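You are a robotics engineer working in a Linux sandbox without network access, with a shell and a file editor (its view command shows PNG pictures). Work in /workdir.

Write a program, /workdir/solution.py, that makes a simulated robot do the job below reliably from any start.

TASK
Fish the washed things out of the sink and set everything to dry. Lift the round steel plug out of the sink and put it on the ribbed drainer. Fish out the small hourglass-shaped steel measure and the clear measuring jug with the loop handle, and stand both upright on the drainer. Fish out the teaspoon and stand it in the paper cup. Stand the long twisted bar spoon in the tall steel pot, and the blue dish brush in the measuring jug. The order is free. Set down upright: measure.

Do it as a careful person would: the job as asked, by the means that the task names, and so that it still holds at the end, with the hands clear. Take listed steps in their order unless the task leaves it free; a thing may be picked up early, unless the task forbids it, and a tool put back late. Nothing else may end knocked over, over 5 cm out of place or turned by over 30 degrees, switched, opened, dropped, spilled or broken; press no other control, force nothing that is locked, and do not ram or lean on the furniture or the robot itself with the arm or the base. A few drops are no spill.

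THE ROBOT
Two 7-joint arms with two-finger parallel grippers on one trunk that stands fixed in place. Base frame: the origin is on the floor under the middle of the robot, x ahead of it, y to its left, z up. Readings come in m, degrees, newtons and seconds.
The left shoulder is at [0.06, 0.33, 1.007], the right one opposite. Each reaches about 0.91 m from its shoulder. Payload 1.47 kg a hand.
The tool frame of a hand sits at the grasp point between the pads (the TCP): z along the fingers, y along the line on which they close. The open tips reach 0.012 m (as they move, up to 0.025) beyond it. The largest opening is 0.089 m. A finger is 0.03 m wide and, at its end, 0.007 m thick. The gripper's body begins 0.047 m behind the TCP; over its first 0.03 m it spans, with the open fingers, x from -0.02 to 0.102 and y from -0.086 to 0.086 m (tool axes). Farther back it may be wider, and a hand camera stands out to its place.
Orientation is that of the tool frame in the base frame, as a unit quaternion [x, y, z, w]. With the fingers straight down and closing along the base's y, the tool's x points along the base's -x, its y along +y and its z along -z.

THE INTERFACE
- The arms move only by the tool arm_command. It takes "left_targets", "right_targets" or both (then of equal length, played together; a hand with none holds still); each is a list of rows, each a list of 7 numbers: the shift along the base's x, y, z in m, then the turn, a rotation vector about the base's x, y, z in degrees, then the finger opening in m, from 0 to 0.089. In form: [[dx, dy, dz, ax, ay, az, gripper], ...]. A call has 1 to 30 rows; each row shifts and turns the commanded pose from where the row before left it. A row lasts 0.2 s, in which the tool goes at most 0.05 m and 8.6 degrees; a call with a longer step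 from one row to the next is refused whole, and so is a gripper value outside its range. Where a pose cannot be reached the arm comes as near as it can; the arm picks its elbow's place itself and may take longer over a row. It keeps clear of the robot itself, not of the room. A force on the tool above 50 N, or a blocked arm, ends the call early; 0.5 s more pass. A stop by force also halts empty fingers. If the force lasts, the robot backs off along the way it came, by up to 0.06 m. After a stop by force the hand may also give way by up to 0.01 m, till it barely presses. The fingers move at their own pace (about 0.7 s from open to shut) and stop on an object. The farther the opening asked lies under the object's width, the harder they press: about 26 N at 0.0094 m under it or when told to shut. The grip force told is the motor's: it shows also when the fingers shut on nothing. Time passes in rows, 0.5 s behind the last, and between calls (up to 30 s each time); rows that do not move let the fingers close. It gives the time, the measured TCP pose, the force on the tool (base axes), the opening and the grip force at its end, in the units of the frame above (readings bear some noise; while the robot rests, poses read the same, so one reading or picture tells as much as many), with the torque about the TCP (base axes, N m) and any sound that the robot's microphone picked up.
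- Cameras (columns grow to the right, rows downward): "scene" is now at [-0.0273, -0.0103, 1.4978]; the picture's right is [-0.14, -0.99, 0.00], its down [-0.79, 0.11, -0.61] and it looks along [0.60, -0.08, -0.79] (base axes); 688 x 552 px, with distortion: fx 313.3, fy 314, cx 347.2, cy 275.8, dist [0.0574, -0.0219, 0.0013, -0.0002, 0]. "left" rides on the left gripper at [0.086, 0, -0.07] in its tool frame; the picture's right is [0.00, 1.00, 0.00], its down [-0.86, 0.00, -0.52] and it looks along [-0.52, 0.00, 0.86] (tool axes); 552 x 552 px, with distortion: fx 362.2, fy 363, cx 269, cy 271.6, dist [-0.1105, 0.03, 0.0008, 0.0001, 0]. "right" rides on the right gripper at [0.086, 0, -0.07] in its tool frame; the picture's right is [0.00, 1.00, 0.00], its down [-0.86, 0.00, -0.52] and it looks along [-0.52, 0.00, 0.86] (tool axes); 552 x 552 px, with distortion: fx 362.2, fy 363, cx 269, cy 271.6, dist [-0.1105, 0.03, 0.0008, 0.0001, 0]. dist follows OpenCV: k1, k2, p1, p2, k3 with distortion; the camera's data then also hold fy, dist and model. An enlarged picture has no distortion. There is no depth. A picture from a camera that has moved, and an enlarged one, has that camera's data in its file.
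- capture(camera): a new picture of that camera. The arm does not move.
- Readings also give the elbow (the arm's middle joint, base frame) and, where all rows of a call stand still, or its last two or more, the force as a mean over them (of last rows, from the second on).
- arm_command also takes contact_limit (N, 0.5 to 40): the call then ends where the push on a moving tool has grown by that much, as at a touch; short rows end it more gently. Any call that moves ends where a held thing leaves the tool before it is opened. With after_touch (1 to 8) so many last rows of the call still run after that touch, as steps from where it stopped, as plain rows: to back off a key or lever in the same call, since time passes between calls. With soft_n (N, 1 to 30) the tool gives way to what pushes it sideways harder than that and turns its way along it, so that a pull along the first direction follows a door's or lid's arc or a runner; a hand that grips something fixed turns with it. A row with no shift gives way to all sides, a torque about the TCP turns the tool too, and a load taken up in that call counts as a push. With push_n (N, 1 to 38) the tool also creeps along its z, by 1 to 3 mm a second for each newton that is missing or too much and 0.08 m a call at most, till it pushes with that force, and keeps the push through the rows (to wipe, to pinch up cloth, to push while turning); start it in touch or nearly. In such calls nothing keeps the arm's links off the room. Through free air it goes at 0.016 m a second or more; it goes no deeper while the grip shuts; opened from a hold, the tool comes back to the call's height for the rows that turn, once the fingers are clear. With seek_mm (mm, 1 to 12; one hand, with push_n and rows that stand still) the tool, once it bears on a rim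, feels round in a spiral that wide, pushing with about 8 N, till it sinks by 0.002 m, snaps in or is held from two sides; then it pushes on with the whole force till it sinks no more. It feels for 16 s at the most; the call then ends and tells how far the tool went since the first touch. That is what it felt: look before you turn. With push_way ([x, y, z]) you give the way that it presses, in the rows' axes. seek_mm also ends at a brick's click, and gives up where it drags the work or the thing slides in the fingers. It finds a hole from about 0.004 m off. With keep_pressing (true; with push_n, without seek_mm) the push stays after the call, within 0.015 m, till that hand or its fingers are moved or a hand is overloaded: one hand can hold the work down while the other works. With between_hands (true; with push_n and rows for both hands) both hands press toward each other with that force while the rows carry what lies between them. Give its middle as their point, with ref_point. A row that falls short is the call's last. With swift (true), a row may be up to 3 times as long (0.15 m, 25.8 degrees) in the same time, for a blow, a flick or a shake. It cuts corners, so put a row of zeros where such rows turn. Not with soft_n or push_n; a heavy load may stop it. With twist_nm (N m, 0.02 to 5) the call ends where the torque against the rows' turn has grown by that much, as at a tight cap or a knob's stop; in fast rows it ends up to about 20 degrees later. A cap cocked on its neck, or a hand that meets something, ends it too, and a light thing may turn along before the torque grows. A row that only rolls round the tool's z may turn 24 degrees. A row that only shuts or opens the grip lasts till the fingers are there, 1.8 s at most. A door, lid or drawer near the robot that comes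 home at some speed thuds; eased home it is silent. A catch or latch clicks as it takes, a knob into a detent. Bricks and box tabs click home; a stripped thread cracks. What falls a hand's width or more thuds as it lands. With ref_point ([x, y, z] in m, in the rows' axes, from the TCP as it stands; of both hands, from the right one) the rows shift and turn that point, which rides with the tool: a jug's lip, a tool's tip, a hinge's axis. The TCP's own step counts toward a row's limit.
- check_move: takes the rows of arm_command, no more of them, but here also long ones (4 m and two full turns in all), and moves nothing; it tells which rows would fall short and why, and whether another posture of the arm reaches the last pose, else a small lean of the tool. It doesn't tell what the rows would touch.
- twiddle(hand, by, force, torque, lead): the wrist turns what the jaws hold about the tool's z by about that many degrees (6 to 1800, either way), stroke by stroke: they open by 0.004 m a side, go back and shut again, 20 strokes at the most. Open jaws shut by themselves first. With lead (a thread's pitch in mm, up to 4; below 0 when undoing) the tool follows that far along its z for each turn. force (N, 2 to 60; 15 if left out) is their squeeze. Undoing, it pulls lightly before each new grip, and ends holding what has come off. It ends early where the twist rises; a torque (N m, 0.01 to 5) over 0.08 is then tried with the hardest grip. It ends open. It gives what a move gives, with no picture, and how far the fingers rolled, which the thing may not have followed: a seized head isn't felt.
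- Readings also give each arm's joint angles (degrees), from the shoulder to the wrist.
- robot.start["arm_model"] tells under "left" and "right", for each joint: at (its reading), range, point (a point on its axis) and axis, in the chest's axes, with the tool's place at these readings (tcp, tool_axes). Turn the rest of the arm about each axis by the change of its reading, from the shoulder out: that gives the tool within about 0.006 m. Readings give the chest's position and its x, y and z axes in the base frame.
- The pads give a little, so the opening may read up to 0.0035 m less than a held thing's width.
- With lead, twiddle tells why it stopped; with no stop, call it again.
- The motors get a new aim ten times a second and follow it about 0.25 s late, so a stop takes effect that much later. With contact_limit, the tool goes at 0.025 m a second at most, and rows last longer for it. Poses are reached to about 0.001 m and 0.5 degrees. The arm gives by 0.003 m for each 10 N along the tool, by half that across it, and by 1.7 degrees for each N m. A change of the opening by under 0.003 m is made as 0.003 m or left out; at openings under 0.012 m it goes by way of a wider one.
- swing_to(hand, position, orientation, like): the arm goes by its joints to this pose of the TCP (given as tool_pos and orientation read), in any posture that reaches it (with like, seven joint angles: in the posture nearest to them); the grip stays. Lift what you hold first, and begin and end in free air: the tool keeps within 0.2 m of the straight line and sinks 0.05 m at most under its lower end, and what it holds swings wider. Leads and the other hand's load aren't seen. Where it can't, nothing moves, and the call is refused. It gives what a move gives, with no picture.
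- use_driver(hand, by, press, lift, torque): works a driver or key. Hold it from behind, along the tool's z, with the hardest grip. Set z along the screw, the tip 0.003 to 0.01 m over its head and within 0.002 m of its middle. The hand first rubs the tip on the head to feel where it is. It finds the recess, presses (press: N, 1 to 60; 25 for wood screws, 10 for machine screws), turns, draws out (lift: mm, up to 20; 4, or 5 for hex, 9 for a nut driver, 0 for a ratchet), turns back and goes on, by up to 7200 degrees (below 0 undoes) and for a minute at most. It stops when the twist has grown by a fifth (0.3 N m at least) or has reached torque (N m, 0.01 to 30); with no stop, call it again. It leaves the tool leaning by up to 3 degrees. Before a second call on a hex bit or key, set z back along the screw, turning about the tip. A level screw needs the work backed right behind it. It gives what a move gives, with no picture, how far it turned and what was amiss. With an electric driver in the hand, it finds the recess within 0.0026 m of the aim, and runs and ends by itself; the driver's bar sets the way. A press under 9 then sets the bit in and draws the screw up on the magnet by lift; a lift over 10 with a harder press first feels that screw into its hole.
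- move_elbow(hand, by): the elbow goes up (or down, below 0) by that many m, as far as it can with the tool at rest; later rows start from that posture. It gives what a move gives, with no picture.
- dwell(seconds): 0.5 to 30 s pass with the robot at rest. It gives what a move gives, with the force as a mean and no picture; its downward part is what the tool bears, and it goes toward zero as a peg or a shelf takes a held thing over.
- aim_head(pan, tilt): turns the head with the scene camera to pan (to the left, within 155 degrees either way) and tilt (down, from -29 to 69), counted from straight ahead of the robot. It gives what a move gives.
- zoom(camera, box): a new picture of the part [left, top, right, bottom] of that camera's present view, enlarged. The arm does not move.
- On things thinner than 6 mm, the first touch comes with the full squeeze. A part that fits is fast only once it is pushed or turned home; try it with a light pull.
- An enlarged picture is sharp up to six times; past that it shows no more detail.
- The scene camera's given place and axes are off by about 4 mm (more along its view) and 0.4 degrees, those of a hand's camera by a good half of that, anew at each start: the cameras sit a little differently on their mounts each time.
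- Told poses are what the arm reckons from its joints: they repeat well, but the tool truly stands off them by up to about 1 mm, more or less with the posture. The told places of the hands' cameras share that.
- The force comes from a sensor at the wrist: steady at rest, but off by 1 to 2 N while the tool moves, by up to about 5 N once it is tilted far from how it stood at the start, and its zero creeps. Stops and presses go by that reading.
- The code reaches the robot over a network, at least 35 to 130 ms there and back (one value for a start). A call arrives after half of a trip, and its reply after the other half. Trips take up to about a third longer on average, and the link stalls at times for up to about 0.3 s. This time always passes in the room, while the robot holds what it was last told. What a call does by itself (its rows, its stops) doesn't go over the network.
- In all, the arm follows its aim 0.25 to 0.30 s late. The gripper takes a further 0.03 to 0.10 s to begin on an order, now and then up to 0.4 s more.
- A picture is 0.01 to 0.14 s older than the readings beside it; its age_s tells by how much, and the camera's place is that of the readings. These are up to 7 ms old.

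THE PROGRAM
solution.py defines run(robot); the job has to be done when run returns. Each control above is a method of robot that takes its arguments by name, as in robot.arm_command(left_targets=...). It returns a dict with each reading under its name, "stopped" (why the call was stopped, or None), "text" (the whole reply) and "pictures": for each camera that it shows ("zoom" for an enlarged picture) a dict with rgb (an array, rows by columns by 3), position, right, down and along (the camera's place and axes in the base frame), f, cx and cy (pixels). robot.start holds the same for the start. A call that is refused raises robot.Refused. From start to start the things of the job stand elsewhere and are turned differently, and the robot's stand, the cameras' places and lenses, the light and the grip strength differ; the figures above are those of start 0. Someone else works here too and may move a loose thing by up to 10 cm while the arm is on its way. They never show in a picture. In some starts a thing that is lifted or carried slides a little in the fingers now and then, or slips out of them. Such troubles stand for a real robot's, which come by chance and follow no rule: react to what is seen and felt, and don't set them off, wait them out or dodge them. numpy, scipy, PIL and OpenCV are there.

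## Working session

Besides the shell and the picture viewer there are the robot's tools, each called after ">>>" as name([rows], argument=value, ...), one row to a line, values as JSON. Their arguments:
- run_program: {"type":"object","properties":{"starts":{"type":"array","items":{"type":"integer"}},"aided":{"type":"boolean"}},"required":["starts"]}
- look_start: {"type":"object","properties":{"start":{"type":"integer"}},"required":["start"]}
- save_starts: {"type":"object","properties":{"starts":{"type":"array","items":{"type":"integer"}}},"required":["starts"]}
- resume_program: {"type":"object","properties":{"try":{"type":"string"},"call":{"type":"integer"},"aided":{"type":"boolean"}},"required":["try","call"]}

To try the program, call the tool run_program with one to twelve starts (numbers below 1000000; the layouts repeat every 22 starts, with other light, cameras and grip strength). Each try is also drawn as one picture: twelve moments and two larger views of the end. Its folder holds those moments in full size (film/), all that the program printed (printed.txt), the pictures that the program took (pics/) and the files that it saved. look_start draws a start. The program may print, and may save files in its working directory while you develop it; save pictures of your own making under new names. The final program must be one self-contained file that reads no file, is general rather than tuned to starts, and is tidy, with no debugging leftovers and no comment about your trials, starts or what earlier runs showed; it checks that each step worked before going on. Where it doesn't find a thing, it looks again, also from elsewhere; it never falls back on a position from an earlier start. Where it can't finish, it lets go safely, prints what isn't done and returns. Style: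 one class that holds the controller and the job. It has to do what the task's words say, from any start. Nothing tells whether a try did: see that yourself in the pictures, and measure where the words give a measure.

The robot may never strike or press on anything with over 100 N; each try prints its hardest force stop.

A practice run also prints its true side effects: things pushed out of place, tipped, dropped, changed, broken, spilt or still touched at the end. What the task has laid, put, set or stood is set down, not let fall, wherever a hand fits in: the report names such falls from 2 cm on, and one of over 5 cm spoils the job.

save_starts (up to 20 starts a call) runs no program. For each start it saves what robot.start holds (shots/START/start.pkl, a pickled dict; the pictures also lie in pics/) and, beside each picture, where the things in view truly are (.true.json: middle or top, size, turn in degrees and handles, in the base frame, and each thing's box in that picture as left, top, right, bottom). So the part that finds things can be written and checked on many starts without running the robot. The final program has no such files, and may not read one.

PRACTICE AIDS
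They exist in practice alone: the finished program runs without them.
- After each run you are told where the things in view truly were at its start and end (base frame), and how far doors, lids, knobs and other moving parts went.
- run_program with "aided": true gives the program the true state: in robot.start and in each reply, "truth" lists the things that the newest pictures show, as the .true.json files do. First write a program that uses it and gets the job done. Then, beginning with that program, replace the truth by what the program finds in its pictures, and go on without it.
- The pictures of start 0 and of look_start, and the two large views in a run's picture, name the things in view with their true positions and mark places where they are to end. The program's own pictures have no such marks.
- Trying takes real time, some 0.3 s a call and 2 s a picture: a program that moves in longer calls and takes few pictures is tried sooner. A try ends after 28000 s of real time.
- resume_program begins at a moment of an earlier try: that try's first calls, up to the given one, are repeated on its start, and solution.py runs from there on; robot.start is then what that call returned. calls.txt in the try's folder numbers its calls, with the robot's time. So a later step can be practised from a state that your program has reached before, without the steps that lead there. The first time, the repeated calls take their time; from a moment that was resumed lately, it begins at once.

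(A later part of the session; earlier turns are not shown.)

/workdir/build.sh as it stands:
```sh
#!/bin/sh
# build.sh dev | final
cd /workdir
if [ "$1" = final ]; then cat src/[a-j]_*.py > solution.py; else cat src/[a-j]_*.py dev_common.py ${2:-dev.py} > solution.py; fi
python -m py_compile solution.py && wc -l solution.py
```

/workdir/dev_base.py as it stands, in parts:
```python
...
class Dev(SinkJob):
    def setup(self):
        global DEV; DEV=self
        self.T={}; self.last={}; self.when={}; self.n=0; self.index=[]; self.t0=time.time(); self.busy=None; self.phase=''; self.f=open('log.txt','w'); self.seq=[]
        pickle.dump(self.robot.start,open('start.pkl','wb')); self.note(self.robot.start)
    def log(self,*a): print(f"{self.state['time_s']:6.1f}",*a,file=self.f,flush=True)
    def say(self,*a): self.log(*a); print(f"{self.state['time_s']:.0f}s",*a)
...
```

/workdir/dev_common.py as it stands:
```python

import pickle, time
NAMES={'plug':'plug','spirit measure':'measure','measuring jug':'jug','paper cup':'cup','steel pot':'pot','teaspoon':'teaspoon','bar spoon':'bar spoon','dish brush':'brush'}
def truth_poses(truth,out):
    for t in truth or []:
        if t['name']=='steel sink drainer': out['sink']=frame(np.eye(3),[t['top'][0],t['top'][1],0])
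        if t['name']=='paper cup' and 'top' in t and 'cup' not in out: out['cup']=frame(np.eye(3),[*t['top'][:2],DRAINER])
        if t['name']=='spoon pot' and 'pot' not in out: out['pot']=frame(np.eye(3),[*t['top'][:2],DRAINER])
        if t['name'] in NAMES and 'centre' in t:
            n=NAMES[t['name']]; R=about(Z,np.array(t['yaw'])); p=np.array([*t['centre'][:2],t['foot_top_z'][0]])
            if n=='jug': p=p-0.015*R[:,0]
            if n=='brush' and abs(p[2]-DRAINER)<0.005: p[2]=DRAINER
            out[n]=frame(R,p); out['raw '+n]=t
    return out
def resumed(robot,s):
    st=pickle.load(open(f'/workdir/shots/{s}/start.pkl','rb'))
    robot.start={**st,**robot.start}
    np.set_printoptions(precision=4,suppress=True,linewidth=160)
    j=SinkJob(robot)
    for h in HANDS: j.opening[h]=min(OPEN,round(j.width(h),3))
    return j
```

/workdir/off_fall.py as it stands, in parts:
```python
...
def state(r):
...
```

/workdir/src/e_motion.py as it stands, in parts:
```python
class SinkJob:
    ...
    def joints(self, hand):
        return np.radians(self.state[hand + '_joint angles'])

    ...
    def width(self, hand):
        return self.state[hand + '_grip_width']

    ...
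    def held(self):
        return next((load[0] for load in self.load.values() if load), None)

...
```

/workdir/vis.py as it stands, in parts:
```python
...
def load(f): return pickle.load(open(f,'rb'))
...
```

View /workdir/runs/023_start91/film.png

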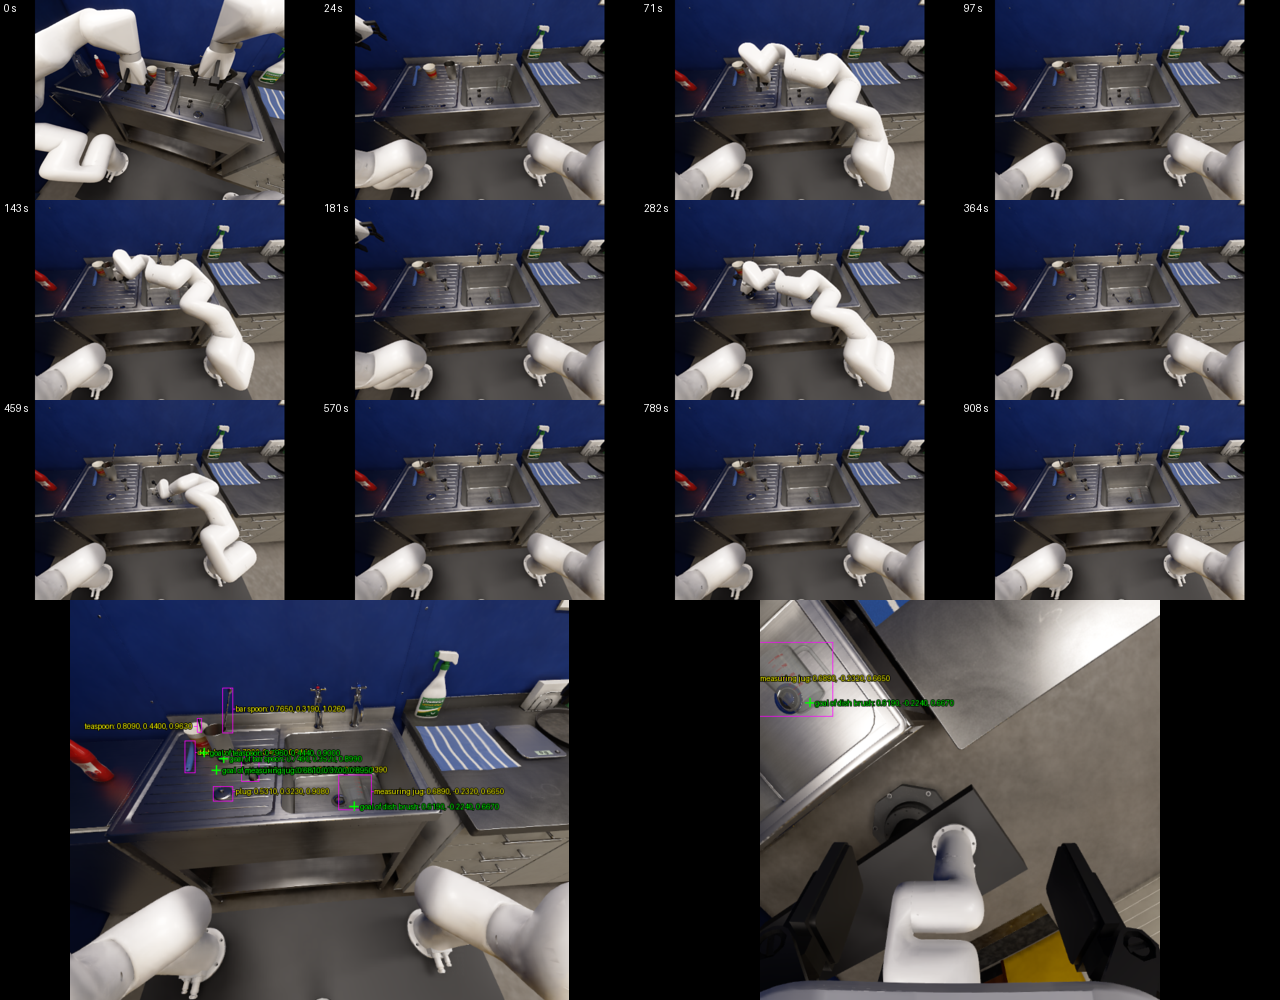

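```bash
cd /workdir && r=runs/023_start91; sed -n 18,70p $r/calls.txt | tr '\n' ';'; ls $r/pics | sed -n 20,70p | tr '\n' ' '; cat $r/pics/023_zoom.json; ls $r/film; cat mont.py
```

```text
18 26.6 s swing_to;19 26.6 s zoom;20 42.1 s swing_to;21 43.5 s arm_command;22 45.2 s swing_to;23 47.4 s swing_to;24 50.0 s swing_to;25 50.0 s zoom;26 50.1 s zoom;27 51.9 s arm_command;28 52.0 s zoom;29 52.1 s zoom;30 54.5 s arm_command;31 55.9 s arm_command;32 57.7 s arm_command;33 60.1 s swing_to;34 60.2 s zoom;35 60.3 s zoom;36 63.0 s swing_to;37 63.1 s zoom;38 65.4 s swing_to;39 67.5 s arm_command;40 70.0 s arm_command;41 71.0 s arm_command;42 73.0 s arm_command;43 74.2 s arm_command;44 77.1 s arm_command;45 77.2 s zoom;46 77.3 s zoom;47 79.3 s dwell;48 80.1 s arm_command;49 82.8 s swing_to;50 85.5 s swing_to;51 85.6 s zoom;52 87.3 s arm_command;53 89.4 s swing_to;54 90.8 s swing_to;55 90.9 s zoom;56 92.7 s swing_to;57 92.8 s zoom;58 94.4 s swing_to;59 96.6 s swing_to;60 96.7 s zoom;61 99.0 s swing_to;62 99.1 s zoom;63 100.8 s swing_to;64 100.9 s zoom;65 119.2 s swing_to;66 120.4 s arm_command;67 122.5 s swing_to;68 124.0 s swing_to;69 126.2 s swing_to;70 126.3 s zoom;023_zoom.png 031_zoom.json 031_zoom.png 032_zoom.json 032_zoom.png 034_zoom.json 034_zoom.png 035_zoom.json 035_zoom.png 042_zoom.json 042_zoom.png 043_zoom.json 043_zoom.png 045_zoom.json 045_zoom.png 056_zoom.json 056_zoom.png 057_zoom.json 057_zoom.png 063_zoom.json 063_zoom.png 068_zoom.json 068_zoom.png 070_zoom.json 070_zoom.png 074_zoom.json 074_zoom.png 076_zoom.json 076_zoom.png 078_zoom.json 078_zoom.png 086_zoom.json 086_zoom.png 087_zoom.json 087_zoom.png 089_zoom.json 089_zoom.png 090_zoom.json 090_zoom.png 097_zoom.json 097_zoom.png 098_zoom.json 098_zoom.png 106_zoom.json 106_zoom.png 107_zoom.json 107_zoom.png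 113_zoom.json 113_zoom.png 114_zoom.json 114_zoom.png {"position": [0.6011, 0.2108, 1.3631], "right": [-0.2878, -0.8925, -0.3473], "down": [-0.9551, 0.2945, 0.0347], "along": [0.0713, 0.3416, -0.9372], "f": 326.9, "cx": 268.7, "cy": 272.2, "age_s": 0.088}00_0s.png
01_24s.png
02_71s.png
03_97s.png
04_143s.png
05_181s.png
06_282s.png
07_364s.png
08_459s.png
09_570s.png
10_789s.png
11_908s.png
import sys,cv2,numpy as np
def mont(files,out,cols,scale=1.0,labels=None):
    ims=[cv2.imread(f) if isinstance(f,str) else f for f in files]
    ims=[cv2.resize(i,None,fx=scale,fy=scale,interpolation=cv2.INTER_AREA if scale<1 else cv2.INTER_CUBIC) for i in ims]
    h=max(i.shape[0] for i in ims); w=max(i.shape[1] for i in ims)
    rows=(len(ims)+cols-1)//cols
    M=np.zeros((rows*h,cols*w,3),np.uint8)
    for k,i in enumerate(ims):
        if i.ndim==2: i=cv2.cvtColor(i,cv2.COLOR_GRAY2BGR)
        i=i.copy()
        l=labels[k] if labels else (files[k][-28:] if isinstance(files[k],str) else str(k))
        cv2.putText(i,str(l),(3,14),cv2.FONT_HERSHEY_SIMPLEX,0.45,(0,255,255),1,cv2.LINE_AA)
        M[k//cols*h:k//cols*h+i.shape[0],k%cols*w:k%cols*w+i.shape[1]]=i
    cv2.imwrite(out,M)
if __name__=='__main__':
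    mont(sys.argv[4:],sys.argv[1],int(sys.argv[2]),float(sys.argv[3]))
```

```bash
cd /workdir && r=runs/023_start91/pics; python mont.py v/a.png 4 0.62 $r/023_zoom.png $r/034_zoom.png $r/035_zoom.png $r/042_zoom.png $r/043_zoom.png $r/045_zoom.png $r/056_zoom.png $r/057_zoom.png runs/023_start91/film/02_71s.png $r/074_zoom.png $r/076_zoom.png $r/078_zoom.png
```

```text
(no output)
```

View /workdir/v/a.png

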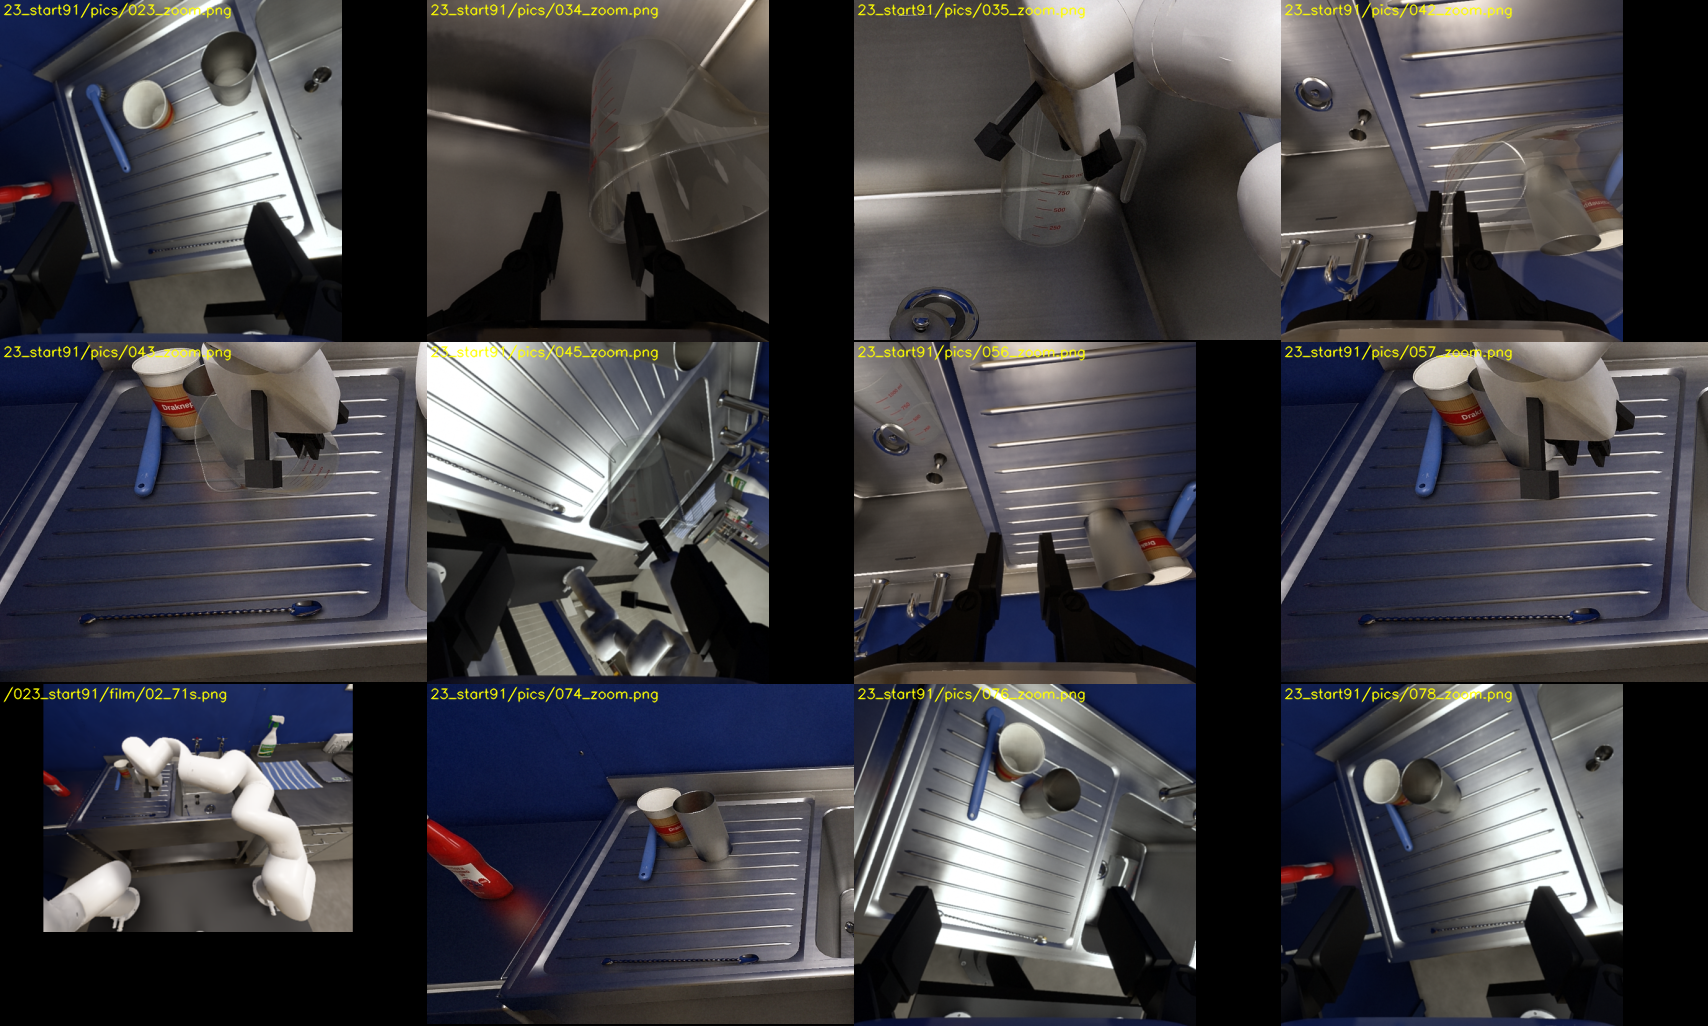

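```bash
cd /workdir && cat > calls.py <<'EOF'
import sys,glob,json,os,numpy as np
r=sys.argv[1]; a,b=(float(sys.argv[2]),float(sys.argv[3])) if len(sys.argv)>2 else (0,1e9)
P=sorted(glob.glob(r+'/pics/*_zoom.json'),key=lambda f:int(os.path.basename(f).split('_')[0])); k=0; out=[]
for l in open(r+'/calls.txt'):
    w=l.split(); t=float(w[1]); s=f"{w[0]}:{t:.0f}{ {'swing_to':'sw','arm_command':'ac','zoom':'Z'}.get(w[3],w[3]) }"
    if w[3]=='zoom':
        j=json.load(open(P[k])); s+=os.path.basename(P[k]).split('_')[0]+('(head)' if j['position'][2]>1.48 and abs(j['position'][0])<0.1 else str(np.round(j['position'],2).tolist()).replace(' ','')); k+=1
    if a<=t<=b: out.append(s)
print(' '.join(out))
EOF
python calls.py runs/023_start91 0 80; echo; python calls.py runs/023_start95 100 820
```

```text
1:3sw 2:6sw 3:8sw 4:9aim_head 5:9Z006(head) 6:10Z007(head) 7:12sw 8:13sw 9:13Z011[0.72,-0.01,1.09] 10:16sw 11:16Z013[0.72,-0.31,1.09] 12:18sw 13:20sw 14:22sw 15:22Z018(head) 16:24sw 17:24Z021[0.6,0.51,1.36] 18:27sw 19:27Z023[0.6,0.21,1.36] 20:42sw 21:44ac 22:45sw 23:47sw 24:50sw 25:50Z031[0.73,-0.19,0.87] 26:50Z032(head) 27:52ac 28:52Z034[0.74,-0.21,0.82] 29:52Z035(head) 30:54ac 31:56ac 32:58ac 33:60sw 34:60Z042[0.42,0.2,1.12] 35:60Z043(head) 36:63sw 37:63Z045[0.55,0.56,1.2] 38:65sw 39:68ac 40:70ac 41:71ac 42:73ac 43:74ac 44:77ac 45:77Z056[0.4,0.19,1.13] 46:77Z057(head) 47:79dwell

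60:101ac 61:103ac 62:105ac 63:107sw 64:108dwell 65:109ac 66:111ac 67:114sw 68:116sw 69:116Z085(head) 70:118ac 71:121sw 72:123sw 73:123Z090[0.55,-0.05,1.09] 74:125sw 75:125Z092[0.55,-0.35,1.09] 76:127sw 77:128sw 78:128Z096(head) 79:130ac 80:131sw 81:131Z099[0.43,0.47,1.36] 82:133sw 83:133Z101[0.43,0.17,1.36] 84:143sw 85:144ac 86:146sw 87:148sw 88:148sw 89:148Z108[0.31,0.13,1.1] 90:149Z109(head) 91:150ac 92:151Z112[0.31,0.17,1.06] 93:151Z113(head) 94:153ac 95:156ac 96:157ac 97:159ac 98:160sw 99:163sw 100:164sw 101:166dwell 102:166ac 103:168ac 104:170sw 105:173sw 106:173Z128(head) 107:176ac 108:178sw 109:179sw 110:179Z133[0.55,-0.05,1.09] 111:181sw 112:181Z135[0.55,-0.36,1.09] 113:183sw 114:186sw 115:186Z138(head) 116:187sw 117:188Z141[0.44,0.47,1.36] 118:190sw 119:190Z143[0.43,0.17,1.36] 120:196sw 121:196Z145(head) 122:198sw 123:201sw 124:201Z149[0.39,-0.2,1.1] 125:202sw 126:205sw 127:207sw 128:209sw 129:209Z155[0.6,-0.2,1.11] 130:211sw 131:213sw 132:213Z158(head) 133:218sw 134:218Z160[0.29,0.32,1.33] 135:221sw 136:223sw 137:225sw 138:225Z165[0.48,0.32,1.39] 139:257sw 140:257Z168(head) 141:258sw 142:260sw 143:260Z171[0.44,0.02,1.06] 144:264sw 145:264Z173[0.44,-0.42,1.06] 146:266sw 147:266Z175(head) 148:268sw 149:268Z177[0.34,0.53,1.31] 150:270sw 151:270Z179[0.34,0.11,1.31] 152:301sw 153:303ac 154:306sw 155:308sw 156:310sw 157:310Z186[0.54,-0.24,0.87] 158:310Z187(head) 159:312ac 160:312Z189[0.55,-0.25,0.82] 161:312Z190(head) 162:315ac 163:316ac 164:318ac 165:334sw 166:335sw 167:337sw 168:340sw 169:342sw 170:344sw 171:344Z203[0.36,0.23,1.12] 172:344Z204(head) 173:353sw 174:353Z207[0.36,0.23,1.12] 175:353Z208(head) 176:361ac 177:364ac 178:365ac 179:366ac 180:368ac 181:368Z214[0.37,0.2,1.14] 182:369Z215(head) 183:373sw 184:376sw 185:377ac 186:380sw 187:382sw 188:382Z222[0.61,0.38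,1.11] 189:382Z223(head) 190:385ac 191:385Z225[0.61,0.41,1.06] 192:385Z226(head) 193:388ac 194:389ac 195:391ac 196:393sw 197:396sw 198:398sw 199:398sw 200:398Z235[0.4,0.3,1.27] 201:398Z236(head) 202:401ac 203:407ac 204:409ac 205:413ac 206:414ac 207:416ac 208:416Z244[0.42,0.27,1.17] 209:416Z245(head) 210:442ac 211:445sw 212:446sw 213:448sw 214:448Z251[0.46,-0.12,0.74] 215:448Z252(head) 216:450ac 217:450Z254[0.48,-0.1,0.7] 218:450Z255(head) 219:452dwell 220:456ac 221:458ac 222:460sw 223:463sw 224:465sw 225:465Z262(head) 226:467ac 227:469sw 228:470sw 229:470Z267[0.55,-0.05,1.09] 230:472sw 231:472Z269[0.55,-0.36,1.09] 232:475sw 233:475Z271(head) 234:477ac 235:479sw 236:479Z274[0.43,0.47,1.36] 237:480sw 238:480Z276[0.43,0.17,1.36] 239:511ac 240:514sw 241:515sw 242:517sw 243:517Z282[0.46,-0.12,0.74] 244:517Z283(head) 245:519ac 246:519Z285[0.48,-0.1,0.7] 247:519Z286(head) 248:522ac 249:525ac 250:526ac 251:528ac 252:541sw 253:543sw 254:545sw 255:546sw 256:546Z297[0.54,0.52,1.0] 257:547Z298(head) 258:549ac 259:551ac 260:552ac 261:555ac 262:556ac 263:559ac 264:559Z305[0.52,0.55,1.02] 265:559Z306(head) 266:561dwell 267:562ac 268:564ac 269:566sw 270:566Z311(head) 271:568sw 272:570sw 273:570Z315[0.55,-0.05,1.09] 274:573sw 275:573Z317[0.55,-0.35,1.09] 276:576sw 277:576sw 278:576Z320(head) 279:578ac 280:580sw 281:580Z323[0.43,0.47,1.36] 282:582sw 283:582Z325[0.43,0.17,1.36] 284:590sw 285:590Z327(head) 286:592sw 287:594sw 288:594Z330[0.38,-0.2,1.1] 289:596sw 290:598sw 291:599sw 292:602sw 293:602Z336[0.6,-0.2,1.11] 294:604sw 295:605sw 296:605Z339(head) 297:607sw 298:608sw 299:608Z343[0.4,0.32,1.38] 300:610sw 301:610Z345[0.48,0.32,1.39] 302:641ac 303:643sw 304:644sw 305:645sw 306:645Z351[0.38,-0.13,0.81] 307:645Z352(head) 308:647ac 309:647Z354[0.38,-0.11,0.76] 310:647Z355(head) 311:649ac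 312:651ac 313:653ac 314:656sw 315:658sw 316:660sw 317:661sw 318:661Z363[0.64,0.47,1.07] 319:661Z364(head) 320:663ac 321:666ac 322:667ac 323:669ac 324:671ac 325:673ac 326:673Z371[0.65,0.5,1.07] 327:673Z372(head) 328:675sw 329:675Z375(head) 330:677ac 331:678sw 332:678Z378[0.43,0.47,1.36] 333:682dwell 334:683sw 335:683Z381(head) 336:686sw 337:687sw 338:687Z384[0.55,-0.05,1.09] 339:690sw 340:690Z386[0.55,-0.35,1.09] 341:692sw 342:693sw 343:693Z389(head) 344:694sw 345:695Z391[0.43,0.47,1.36] 346:696sw 347:696Z393[0.43,0.17,1.36] 348:704sw 349:704Z395(head) 350:707sw 351:708sw 352:709Z398[0.38,-0.2,1.1] 353:711sw 354:713sw 355:715sw 356:717sw 357:717Z404[0.6,-0.2,1.11] 358:719sw 359:720sw 360:720Z407(head) 361:726sw 362:726Z409[0.4,0.32,1.38] 363:729sw 364:731sw 365:733sw 366:734sw 367:736sw 368:736Z415[0.42,0.22,1.37] 369:768sw 370:769sw 371:769Z419(head) 372:772sw 373:774sw 374:774Z422[0.44,0.02,1.06] 375:778sw 376:778Z424[0.44,-0.42,1.06] 377:780sw 378:781sw 379:781Z427(head) 380:783sw 381:783Z429[0.34,0.53,1.31] 382:785sw 383:785Z431[0.34,0.11,1.31] 384:817sw
```

View /workdir/runs/023_start95/film.png

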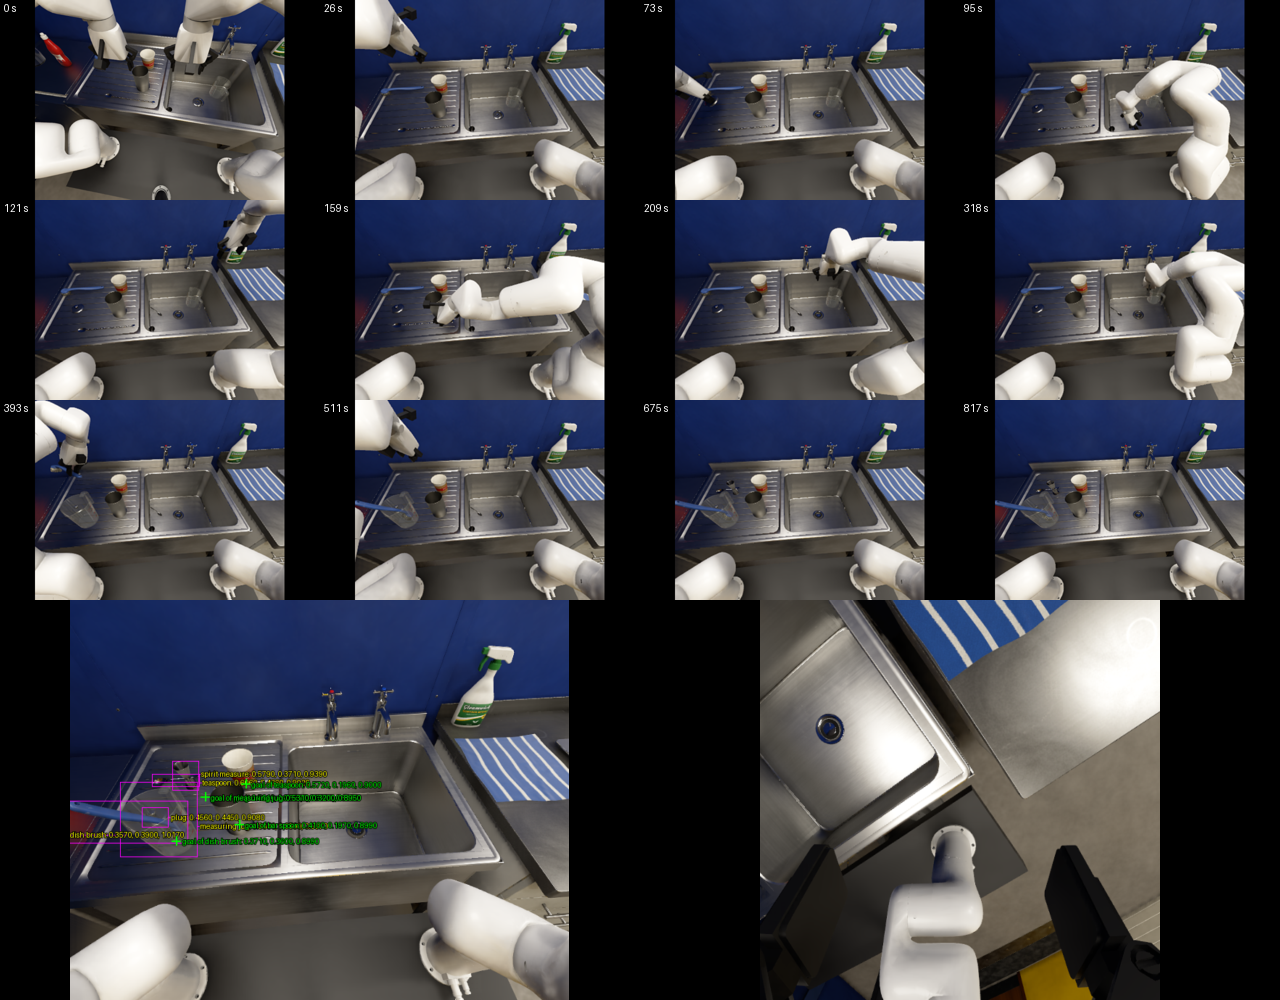

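```bash
cd /workdir && python calls.py runs/023_start90 230 800; r=runs/023_start95/pics; python mont.py v/a.png 4 0.62 $r/112_zoom.png $r/113_zoom.png runs/023_start95/film/05_159s.png $r/128_zoom.png $r/297_zoom.png $r/298_zoom.png $r/305_zoom.png $r/306_zoom.png $r/320_zoom.png $r/323_zoom.png $r/343_zoom.png $r/378_zoom.png
```

```text
140:231sw 141:232sw 142:232Z168[0.55,-0.05,1.09] 143:234sw 144:234Z170[0.55,-0.36,1.09] 145:236sw 146:236Z173(head) 147:239ac 148:240sw 149:240Z176[0.44,0.47,1.36] 150:245sw 151:245Z178[0.34,0.39,1.35] 152:265sw 153:267sw 154:269sw 155:270ac 156:273sw 157:275sw 158:275Z186[0.31,0.2,1.11] 159:275Z187(head) 160:278ac 161:278Z189[0.31,0.23,1.06] 162:278Z190(head) 163:280ac 164:282ac 165:284ac 166:286ac 167:288sw 168:290sw 169:292sw 170:293sw 171:293Z200[0.5,0.03,1.24] 172:293Z201(head) 173:295sw 174:295Z204[0.5,0.03,1.24] 175:295Z205(head) 176:297ac 177:303ac 178:305ac 179:307ac 180:309ac 181:311ac 182:311Z213[0.51,-0.02,1.14] 183:311Z214(head) 184:314sw 185:316sw 186:317ac 187:319sw 188:320sw 189:320Z220[0.78,0.33,1.1] 190:320Z221(head) 191:323ac 192:323Z223[0.78,0.31,1.05] 193:323Z224(head) 194:325ac 195:327ac 196:329ac 197:333sw 198:334dwell 199:335ac 200:337ac 201:339sw 202:339Z234(head) 203:340ac 204:342sw 205:344sw 206:344Z238[0.55,-0.05,1.09] 207:345sw 208:346Z240[0.55,-0.36,1.09] 209:348sw 210:349sw 211:349Z244(head) 212:351ac 213:352sw 214:352Z247[0.44,0.47,1.36] 215:358sw 216:358Z249[0.34,0.39,1.35] 217:378sw 218:380sw 219:382sw 220:382Z254(head) 221:384sw 222:386sw 223:386Z257[0.38,-0.2,1.1] 224:388sw 225:391sw 226:393sw 227:394sw 228:394Z262[0.6,-0.2,1.11] 229:396sw 230:399sw 231:399Z266(head) 232:404sw 233:404Z268[0.29,0.32,1.33] 234:407sw 235:409sw 236:409Z271[0.36,0.32,1.37] 237:440ac 238:442sw 239:443sw 240:444sw 241:444Z277[0.31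,0.58,1.09] 242:444Z278(head) 243:446ac 244:446Z280[0.35,0.57,1.06] 245:446Z281(head) 246:449ac 247:450ac 248:452ac 249:454dwell 250:458ac 251:460ac 252:462sw 253:462Z289(head) 254:464sw 255:466sw 256:466Z293[0.55,-0.05,1.09] 257:468sw 258:468Z295[0.55,-0.36,1.09] 259:471sw 260:472sw 261:472Z298(head) 262:473ac 263:474sw 264:475Z301[0.44,0.47,1.36] 265:481sw 266:481Z303[0.34,0.39,1.35] 267:497sw 268:499sw 269:501sw 270:502Z308(head) 271:503sw 272:505sw 273:505Z311[0.38,-0.2,1.1] 274:508sw 275:509sw 276:511sw 277:513sw 278:513Z316[0.6,-0.2,1.11] 279:514sw 280:516sw 281:516Z319(head) 282:522sw 283:522Z321[0.29,0.32,1.33] 284:524sw 285:527sw 286:527Z325[0.36,0.32,1.37] 287:559sw 288:559Z328(head) 289:561sw 290:563sw 291:563Z331[0.44,0.02,1.06] 292:567sw 293:567Z333[0.44,-0.42,1.06] 294:568sw 295:569Z335(head) 296:570sw 297:570Z337[0.43,0.46,1.36] 298:573sw 299:573Z339[0.24,0.17,1.28] 300:604ac 301:609sw 302:610sw 303:610Z344[0.47,0.61,1.1] 304:610Z345(head) 305:612ac 306:612Z347[0.43,0.6,1.06] 307:612Z348(head) 308:615ac 309:616ac 310:617ac 311:619dwell 312:621ac 313:623ac 314:624sw 315:627sw 316:628Z357(head) 317:629sw 318:631sw 319:631Z360[0.55,-0.05,1.09] 320:634sw 321:634Z362[0.55,-0.35,1.09] 322:636sw 323:637Z365(head) 324:638ac 325:640sw 326:640Z368[0.44,0.47,1.36] 327:645sw 328:645Z370[0.34,0.39,1.35] 329:662sw 330:664sw 331:666sw 332:666Z374(head) 333:668sw 334:671sw 335:671Z378[0.38,-0.2,1.1] 336:673sw 337:675sw 338:677sw 339:679sw 340:679Z383[0.6,-0.2,1.11] 341:680sw 342:682sw 343:682Z386(head) 344:688sw 345:688Z388[0.29,0.32,1.33] 346:690sw 347:692sw 348:693Z391[0.36,0.32,1.37] 349:724ac 350:727sw 351:728sw 352:728Z396[0.31,0.58,1.09] 353:728Z397(head) 354:730ac 355:730Z399[0.35,0.58,1.06] 356:730Z400(head) 357:733ac 358:734ac 359:736ac 360:737dwell 361:742ac 362:744ac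 363:745sw 364:747sw 365:747Z409(head) 366:748sw 367:750sw 368:750Z412[0.55,-0.05,1.09] 369:752sw 370:752Z414[0.55,-0.35,1.09] 371:755sw 372:755Z416(head) 373:757ac 374:758sw 375:758Z419[0.44,0.47,1.36] 376:763sw 377:763Z422[0.34,0.39,1.35] 378:779sw 379:781sw 380:783sw 381:783Z426(head) 382:785sw 383:787sw 384:787Z429[0.38,-0.2,1.1] 385:789sw 386:792sw 387:794sw 388:795sw 389:795Z434[0.6,-0.2,1.11] 390:797sw 391:799sw 392:799Z437(head)
```

View /workdir/v/a.png

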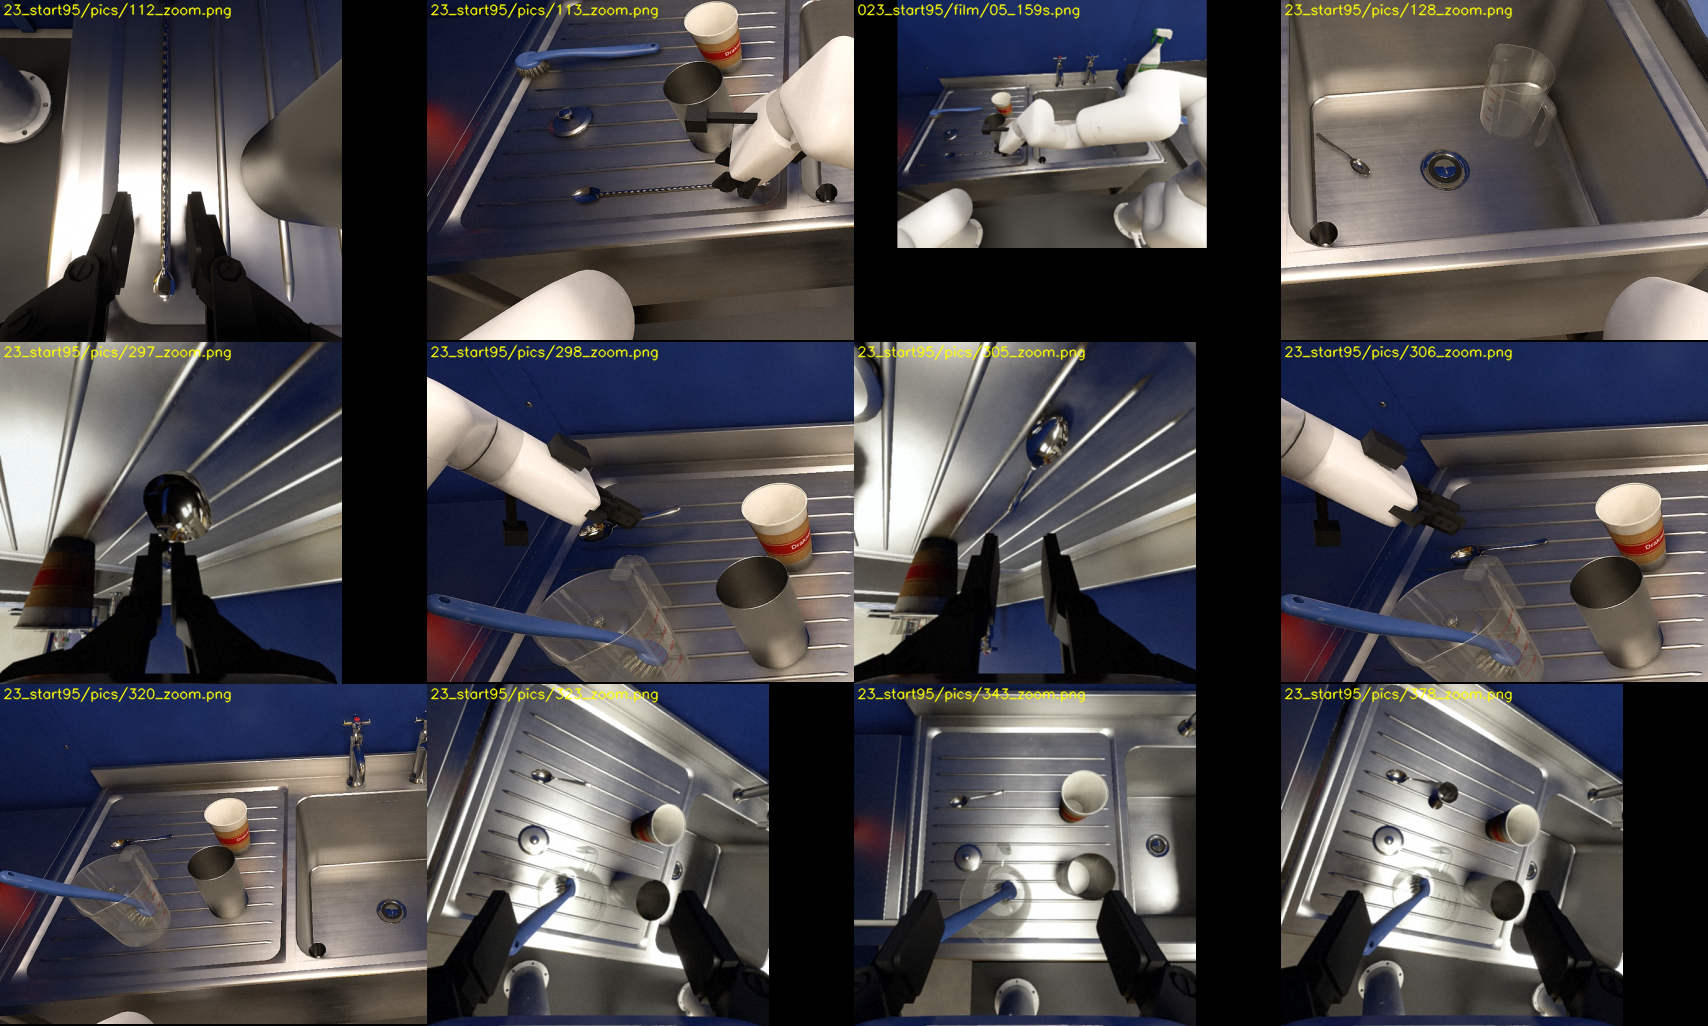

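```bash
cd /workdir && r=runs/023_start90/pics; python mont.py v/a.png 4 0.62 $r/176_zoom.png $r/223_zoom.png $r/224_zoom.png $r/244_zoom.png $r/247_zoom.png $r/249_zoom.png $r/280_zoom.png $r/281_zoom.png $r/301_zoom.png $r/347_zoom.png $r/348_zoom.png $r/368_zoom.png
```

```text
(no output)
```

View /workdir/v/a.png

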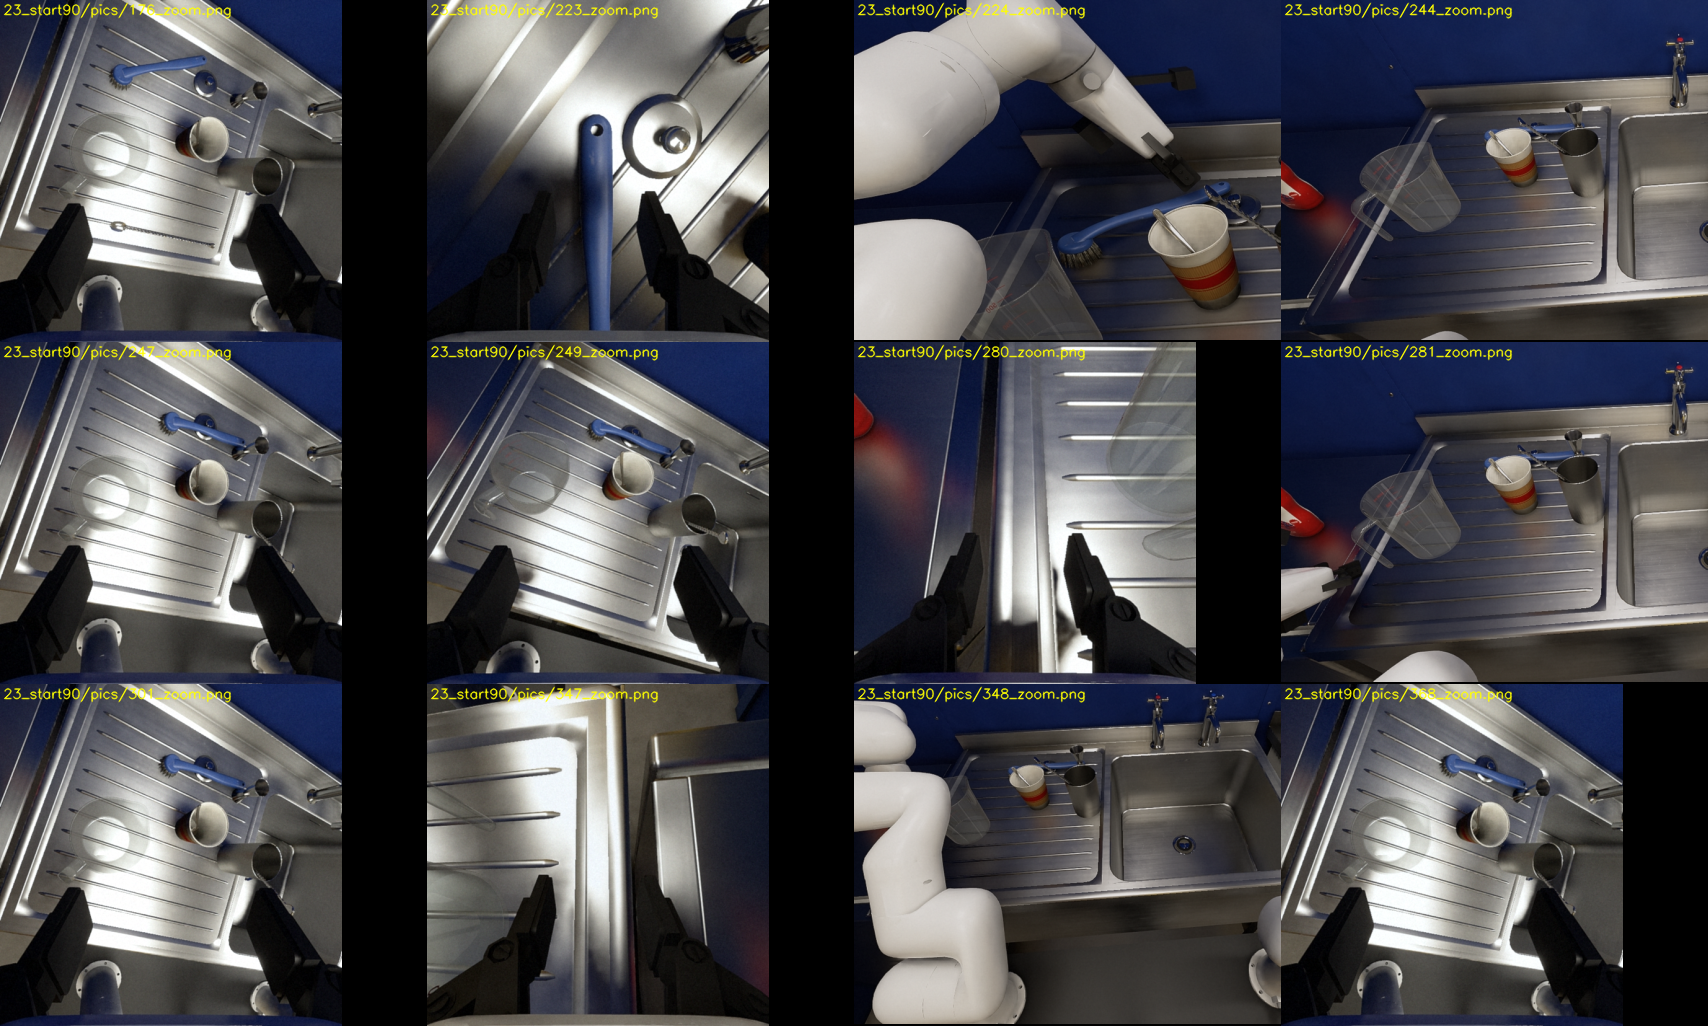

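```bash
cd /workdir && cp dev_base.py dev91.py && cat >> dev91.py <<'EOF'

class D91(Dev):
    def swing_leg(self,hand,goal):
        a=np.degrees(self.joints(hand)); r=super().swing_leg(hand,goal)
        self.log('   leg',hand,'from',a.round(1).tolist(),'goal',np.degrees(goal).round(1).tolist(),'got',np.degrees(self.joints(hand)).round(1).tolist(),r,self.state.get('text','')[:300].replace('\n',' | ') if self.held() else '',self.state[hand+'_ft_force'],self.state[hand+'_moment'],self.width(hand))
        return r
    def step(self):
        if self.state['time_s']>75: return False
        return super().step()
def run(robot):
    np.set_printoptions(precision=3,suppress=True,linewidth=200)
    j=D91(robot); j.setup()
    try: j.run()
    except Exception: j.say(traceback.format_exc()[-900:])
EOF
./build.sh dev dev91.py
```

```text
1746 solution.py
```

>>> run_program(starts=[91], aided=true)

```text
start 91: the program ran to its end; ended at 82 s after 47 calls; force stops 0; side effects: none; picture: runs/024_start91/film.png
truly, at the start (base frame, m): plug middle [0.666, -0.131, 0.63], turned 94.0 degrees; steel sink drainer top [0.681, 0.37, 0.895], turned -90.0 degrees; spirit measure middle [0.754, -0.044, 0.661], turned 43.0 degrees; bar spoon middle [0.439, 0.349, 0.899], turned -92.0 degrees; spoon pot top [0.755, 0.186, 0.899], turned -78.0 degrees; teaspoon middle [0.673, 0.047, 0.624], turned 16.0 degrees; paper cup top [0.754, 0.348, 0.9], turned -175.0 degrees; measuring jug middle [0.83, -0.312, 0.69], turned -95.0 degrees; dish brush middle [0.78, 0.495, 0.915], turned 5.0 degrees; jug top [0.831, -0.298, 0.621], turned -95.0 degrees
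truly, at the end (base frame, m): plug middle [0.666, -0.131, 0.63], turned 94.0 degrees; steel sink drainer top [0.681, 0.37, 0.895], turned -90.0 degrees; spirit measure middle [0.754, -0.044, 0.661], turned 43.0 degrees; bar spoon middle [0.439, 0.349, 0.899], turned -92.0 degrees; spoon pot top [0.755, 0.186, 0.899], turned -78.0 degrees; teaspoon middle [0.673, 0.047, 0.624], turned 16.0 degrees; paper cup top [0.754, 0.348, 0.9], turned -175.0 degrees; measuring jug middle [0.546, 0.238, 0.967], turned -38.0 degrees; dish brush middle [0.78, 0.495, 0.915], turned 5.0 degrees; jug top [0.534, 0.247, 0.899], turned -38.0 degrees
truly, parts that move: steel sink hot tap head turns from 0 (shut) to 85 (open) degrees: 0 at the start, 0 to 0 on the way, 0 at the end; spray bottle trigger turns from 0 (shut) to 20 (open) degrees: -0 at the start, -0 to -0 on the way, -0 at the end
not done: measure, plug, teaspoon, brush, bar spoon
```

>>> save_starts(starts=[90,95])

```text
shots/90: start.pkl, pics/000_scene.true.json, pics/000_right.true.json, pics/000_left.true.json
shots/95: start.pkl, pics/000_scene.true.json, pics/000_right.true.json, pics/000_left.true.json
```

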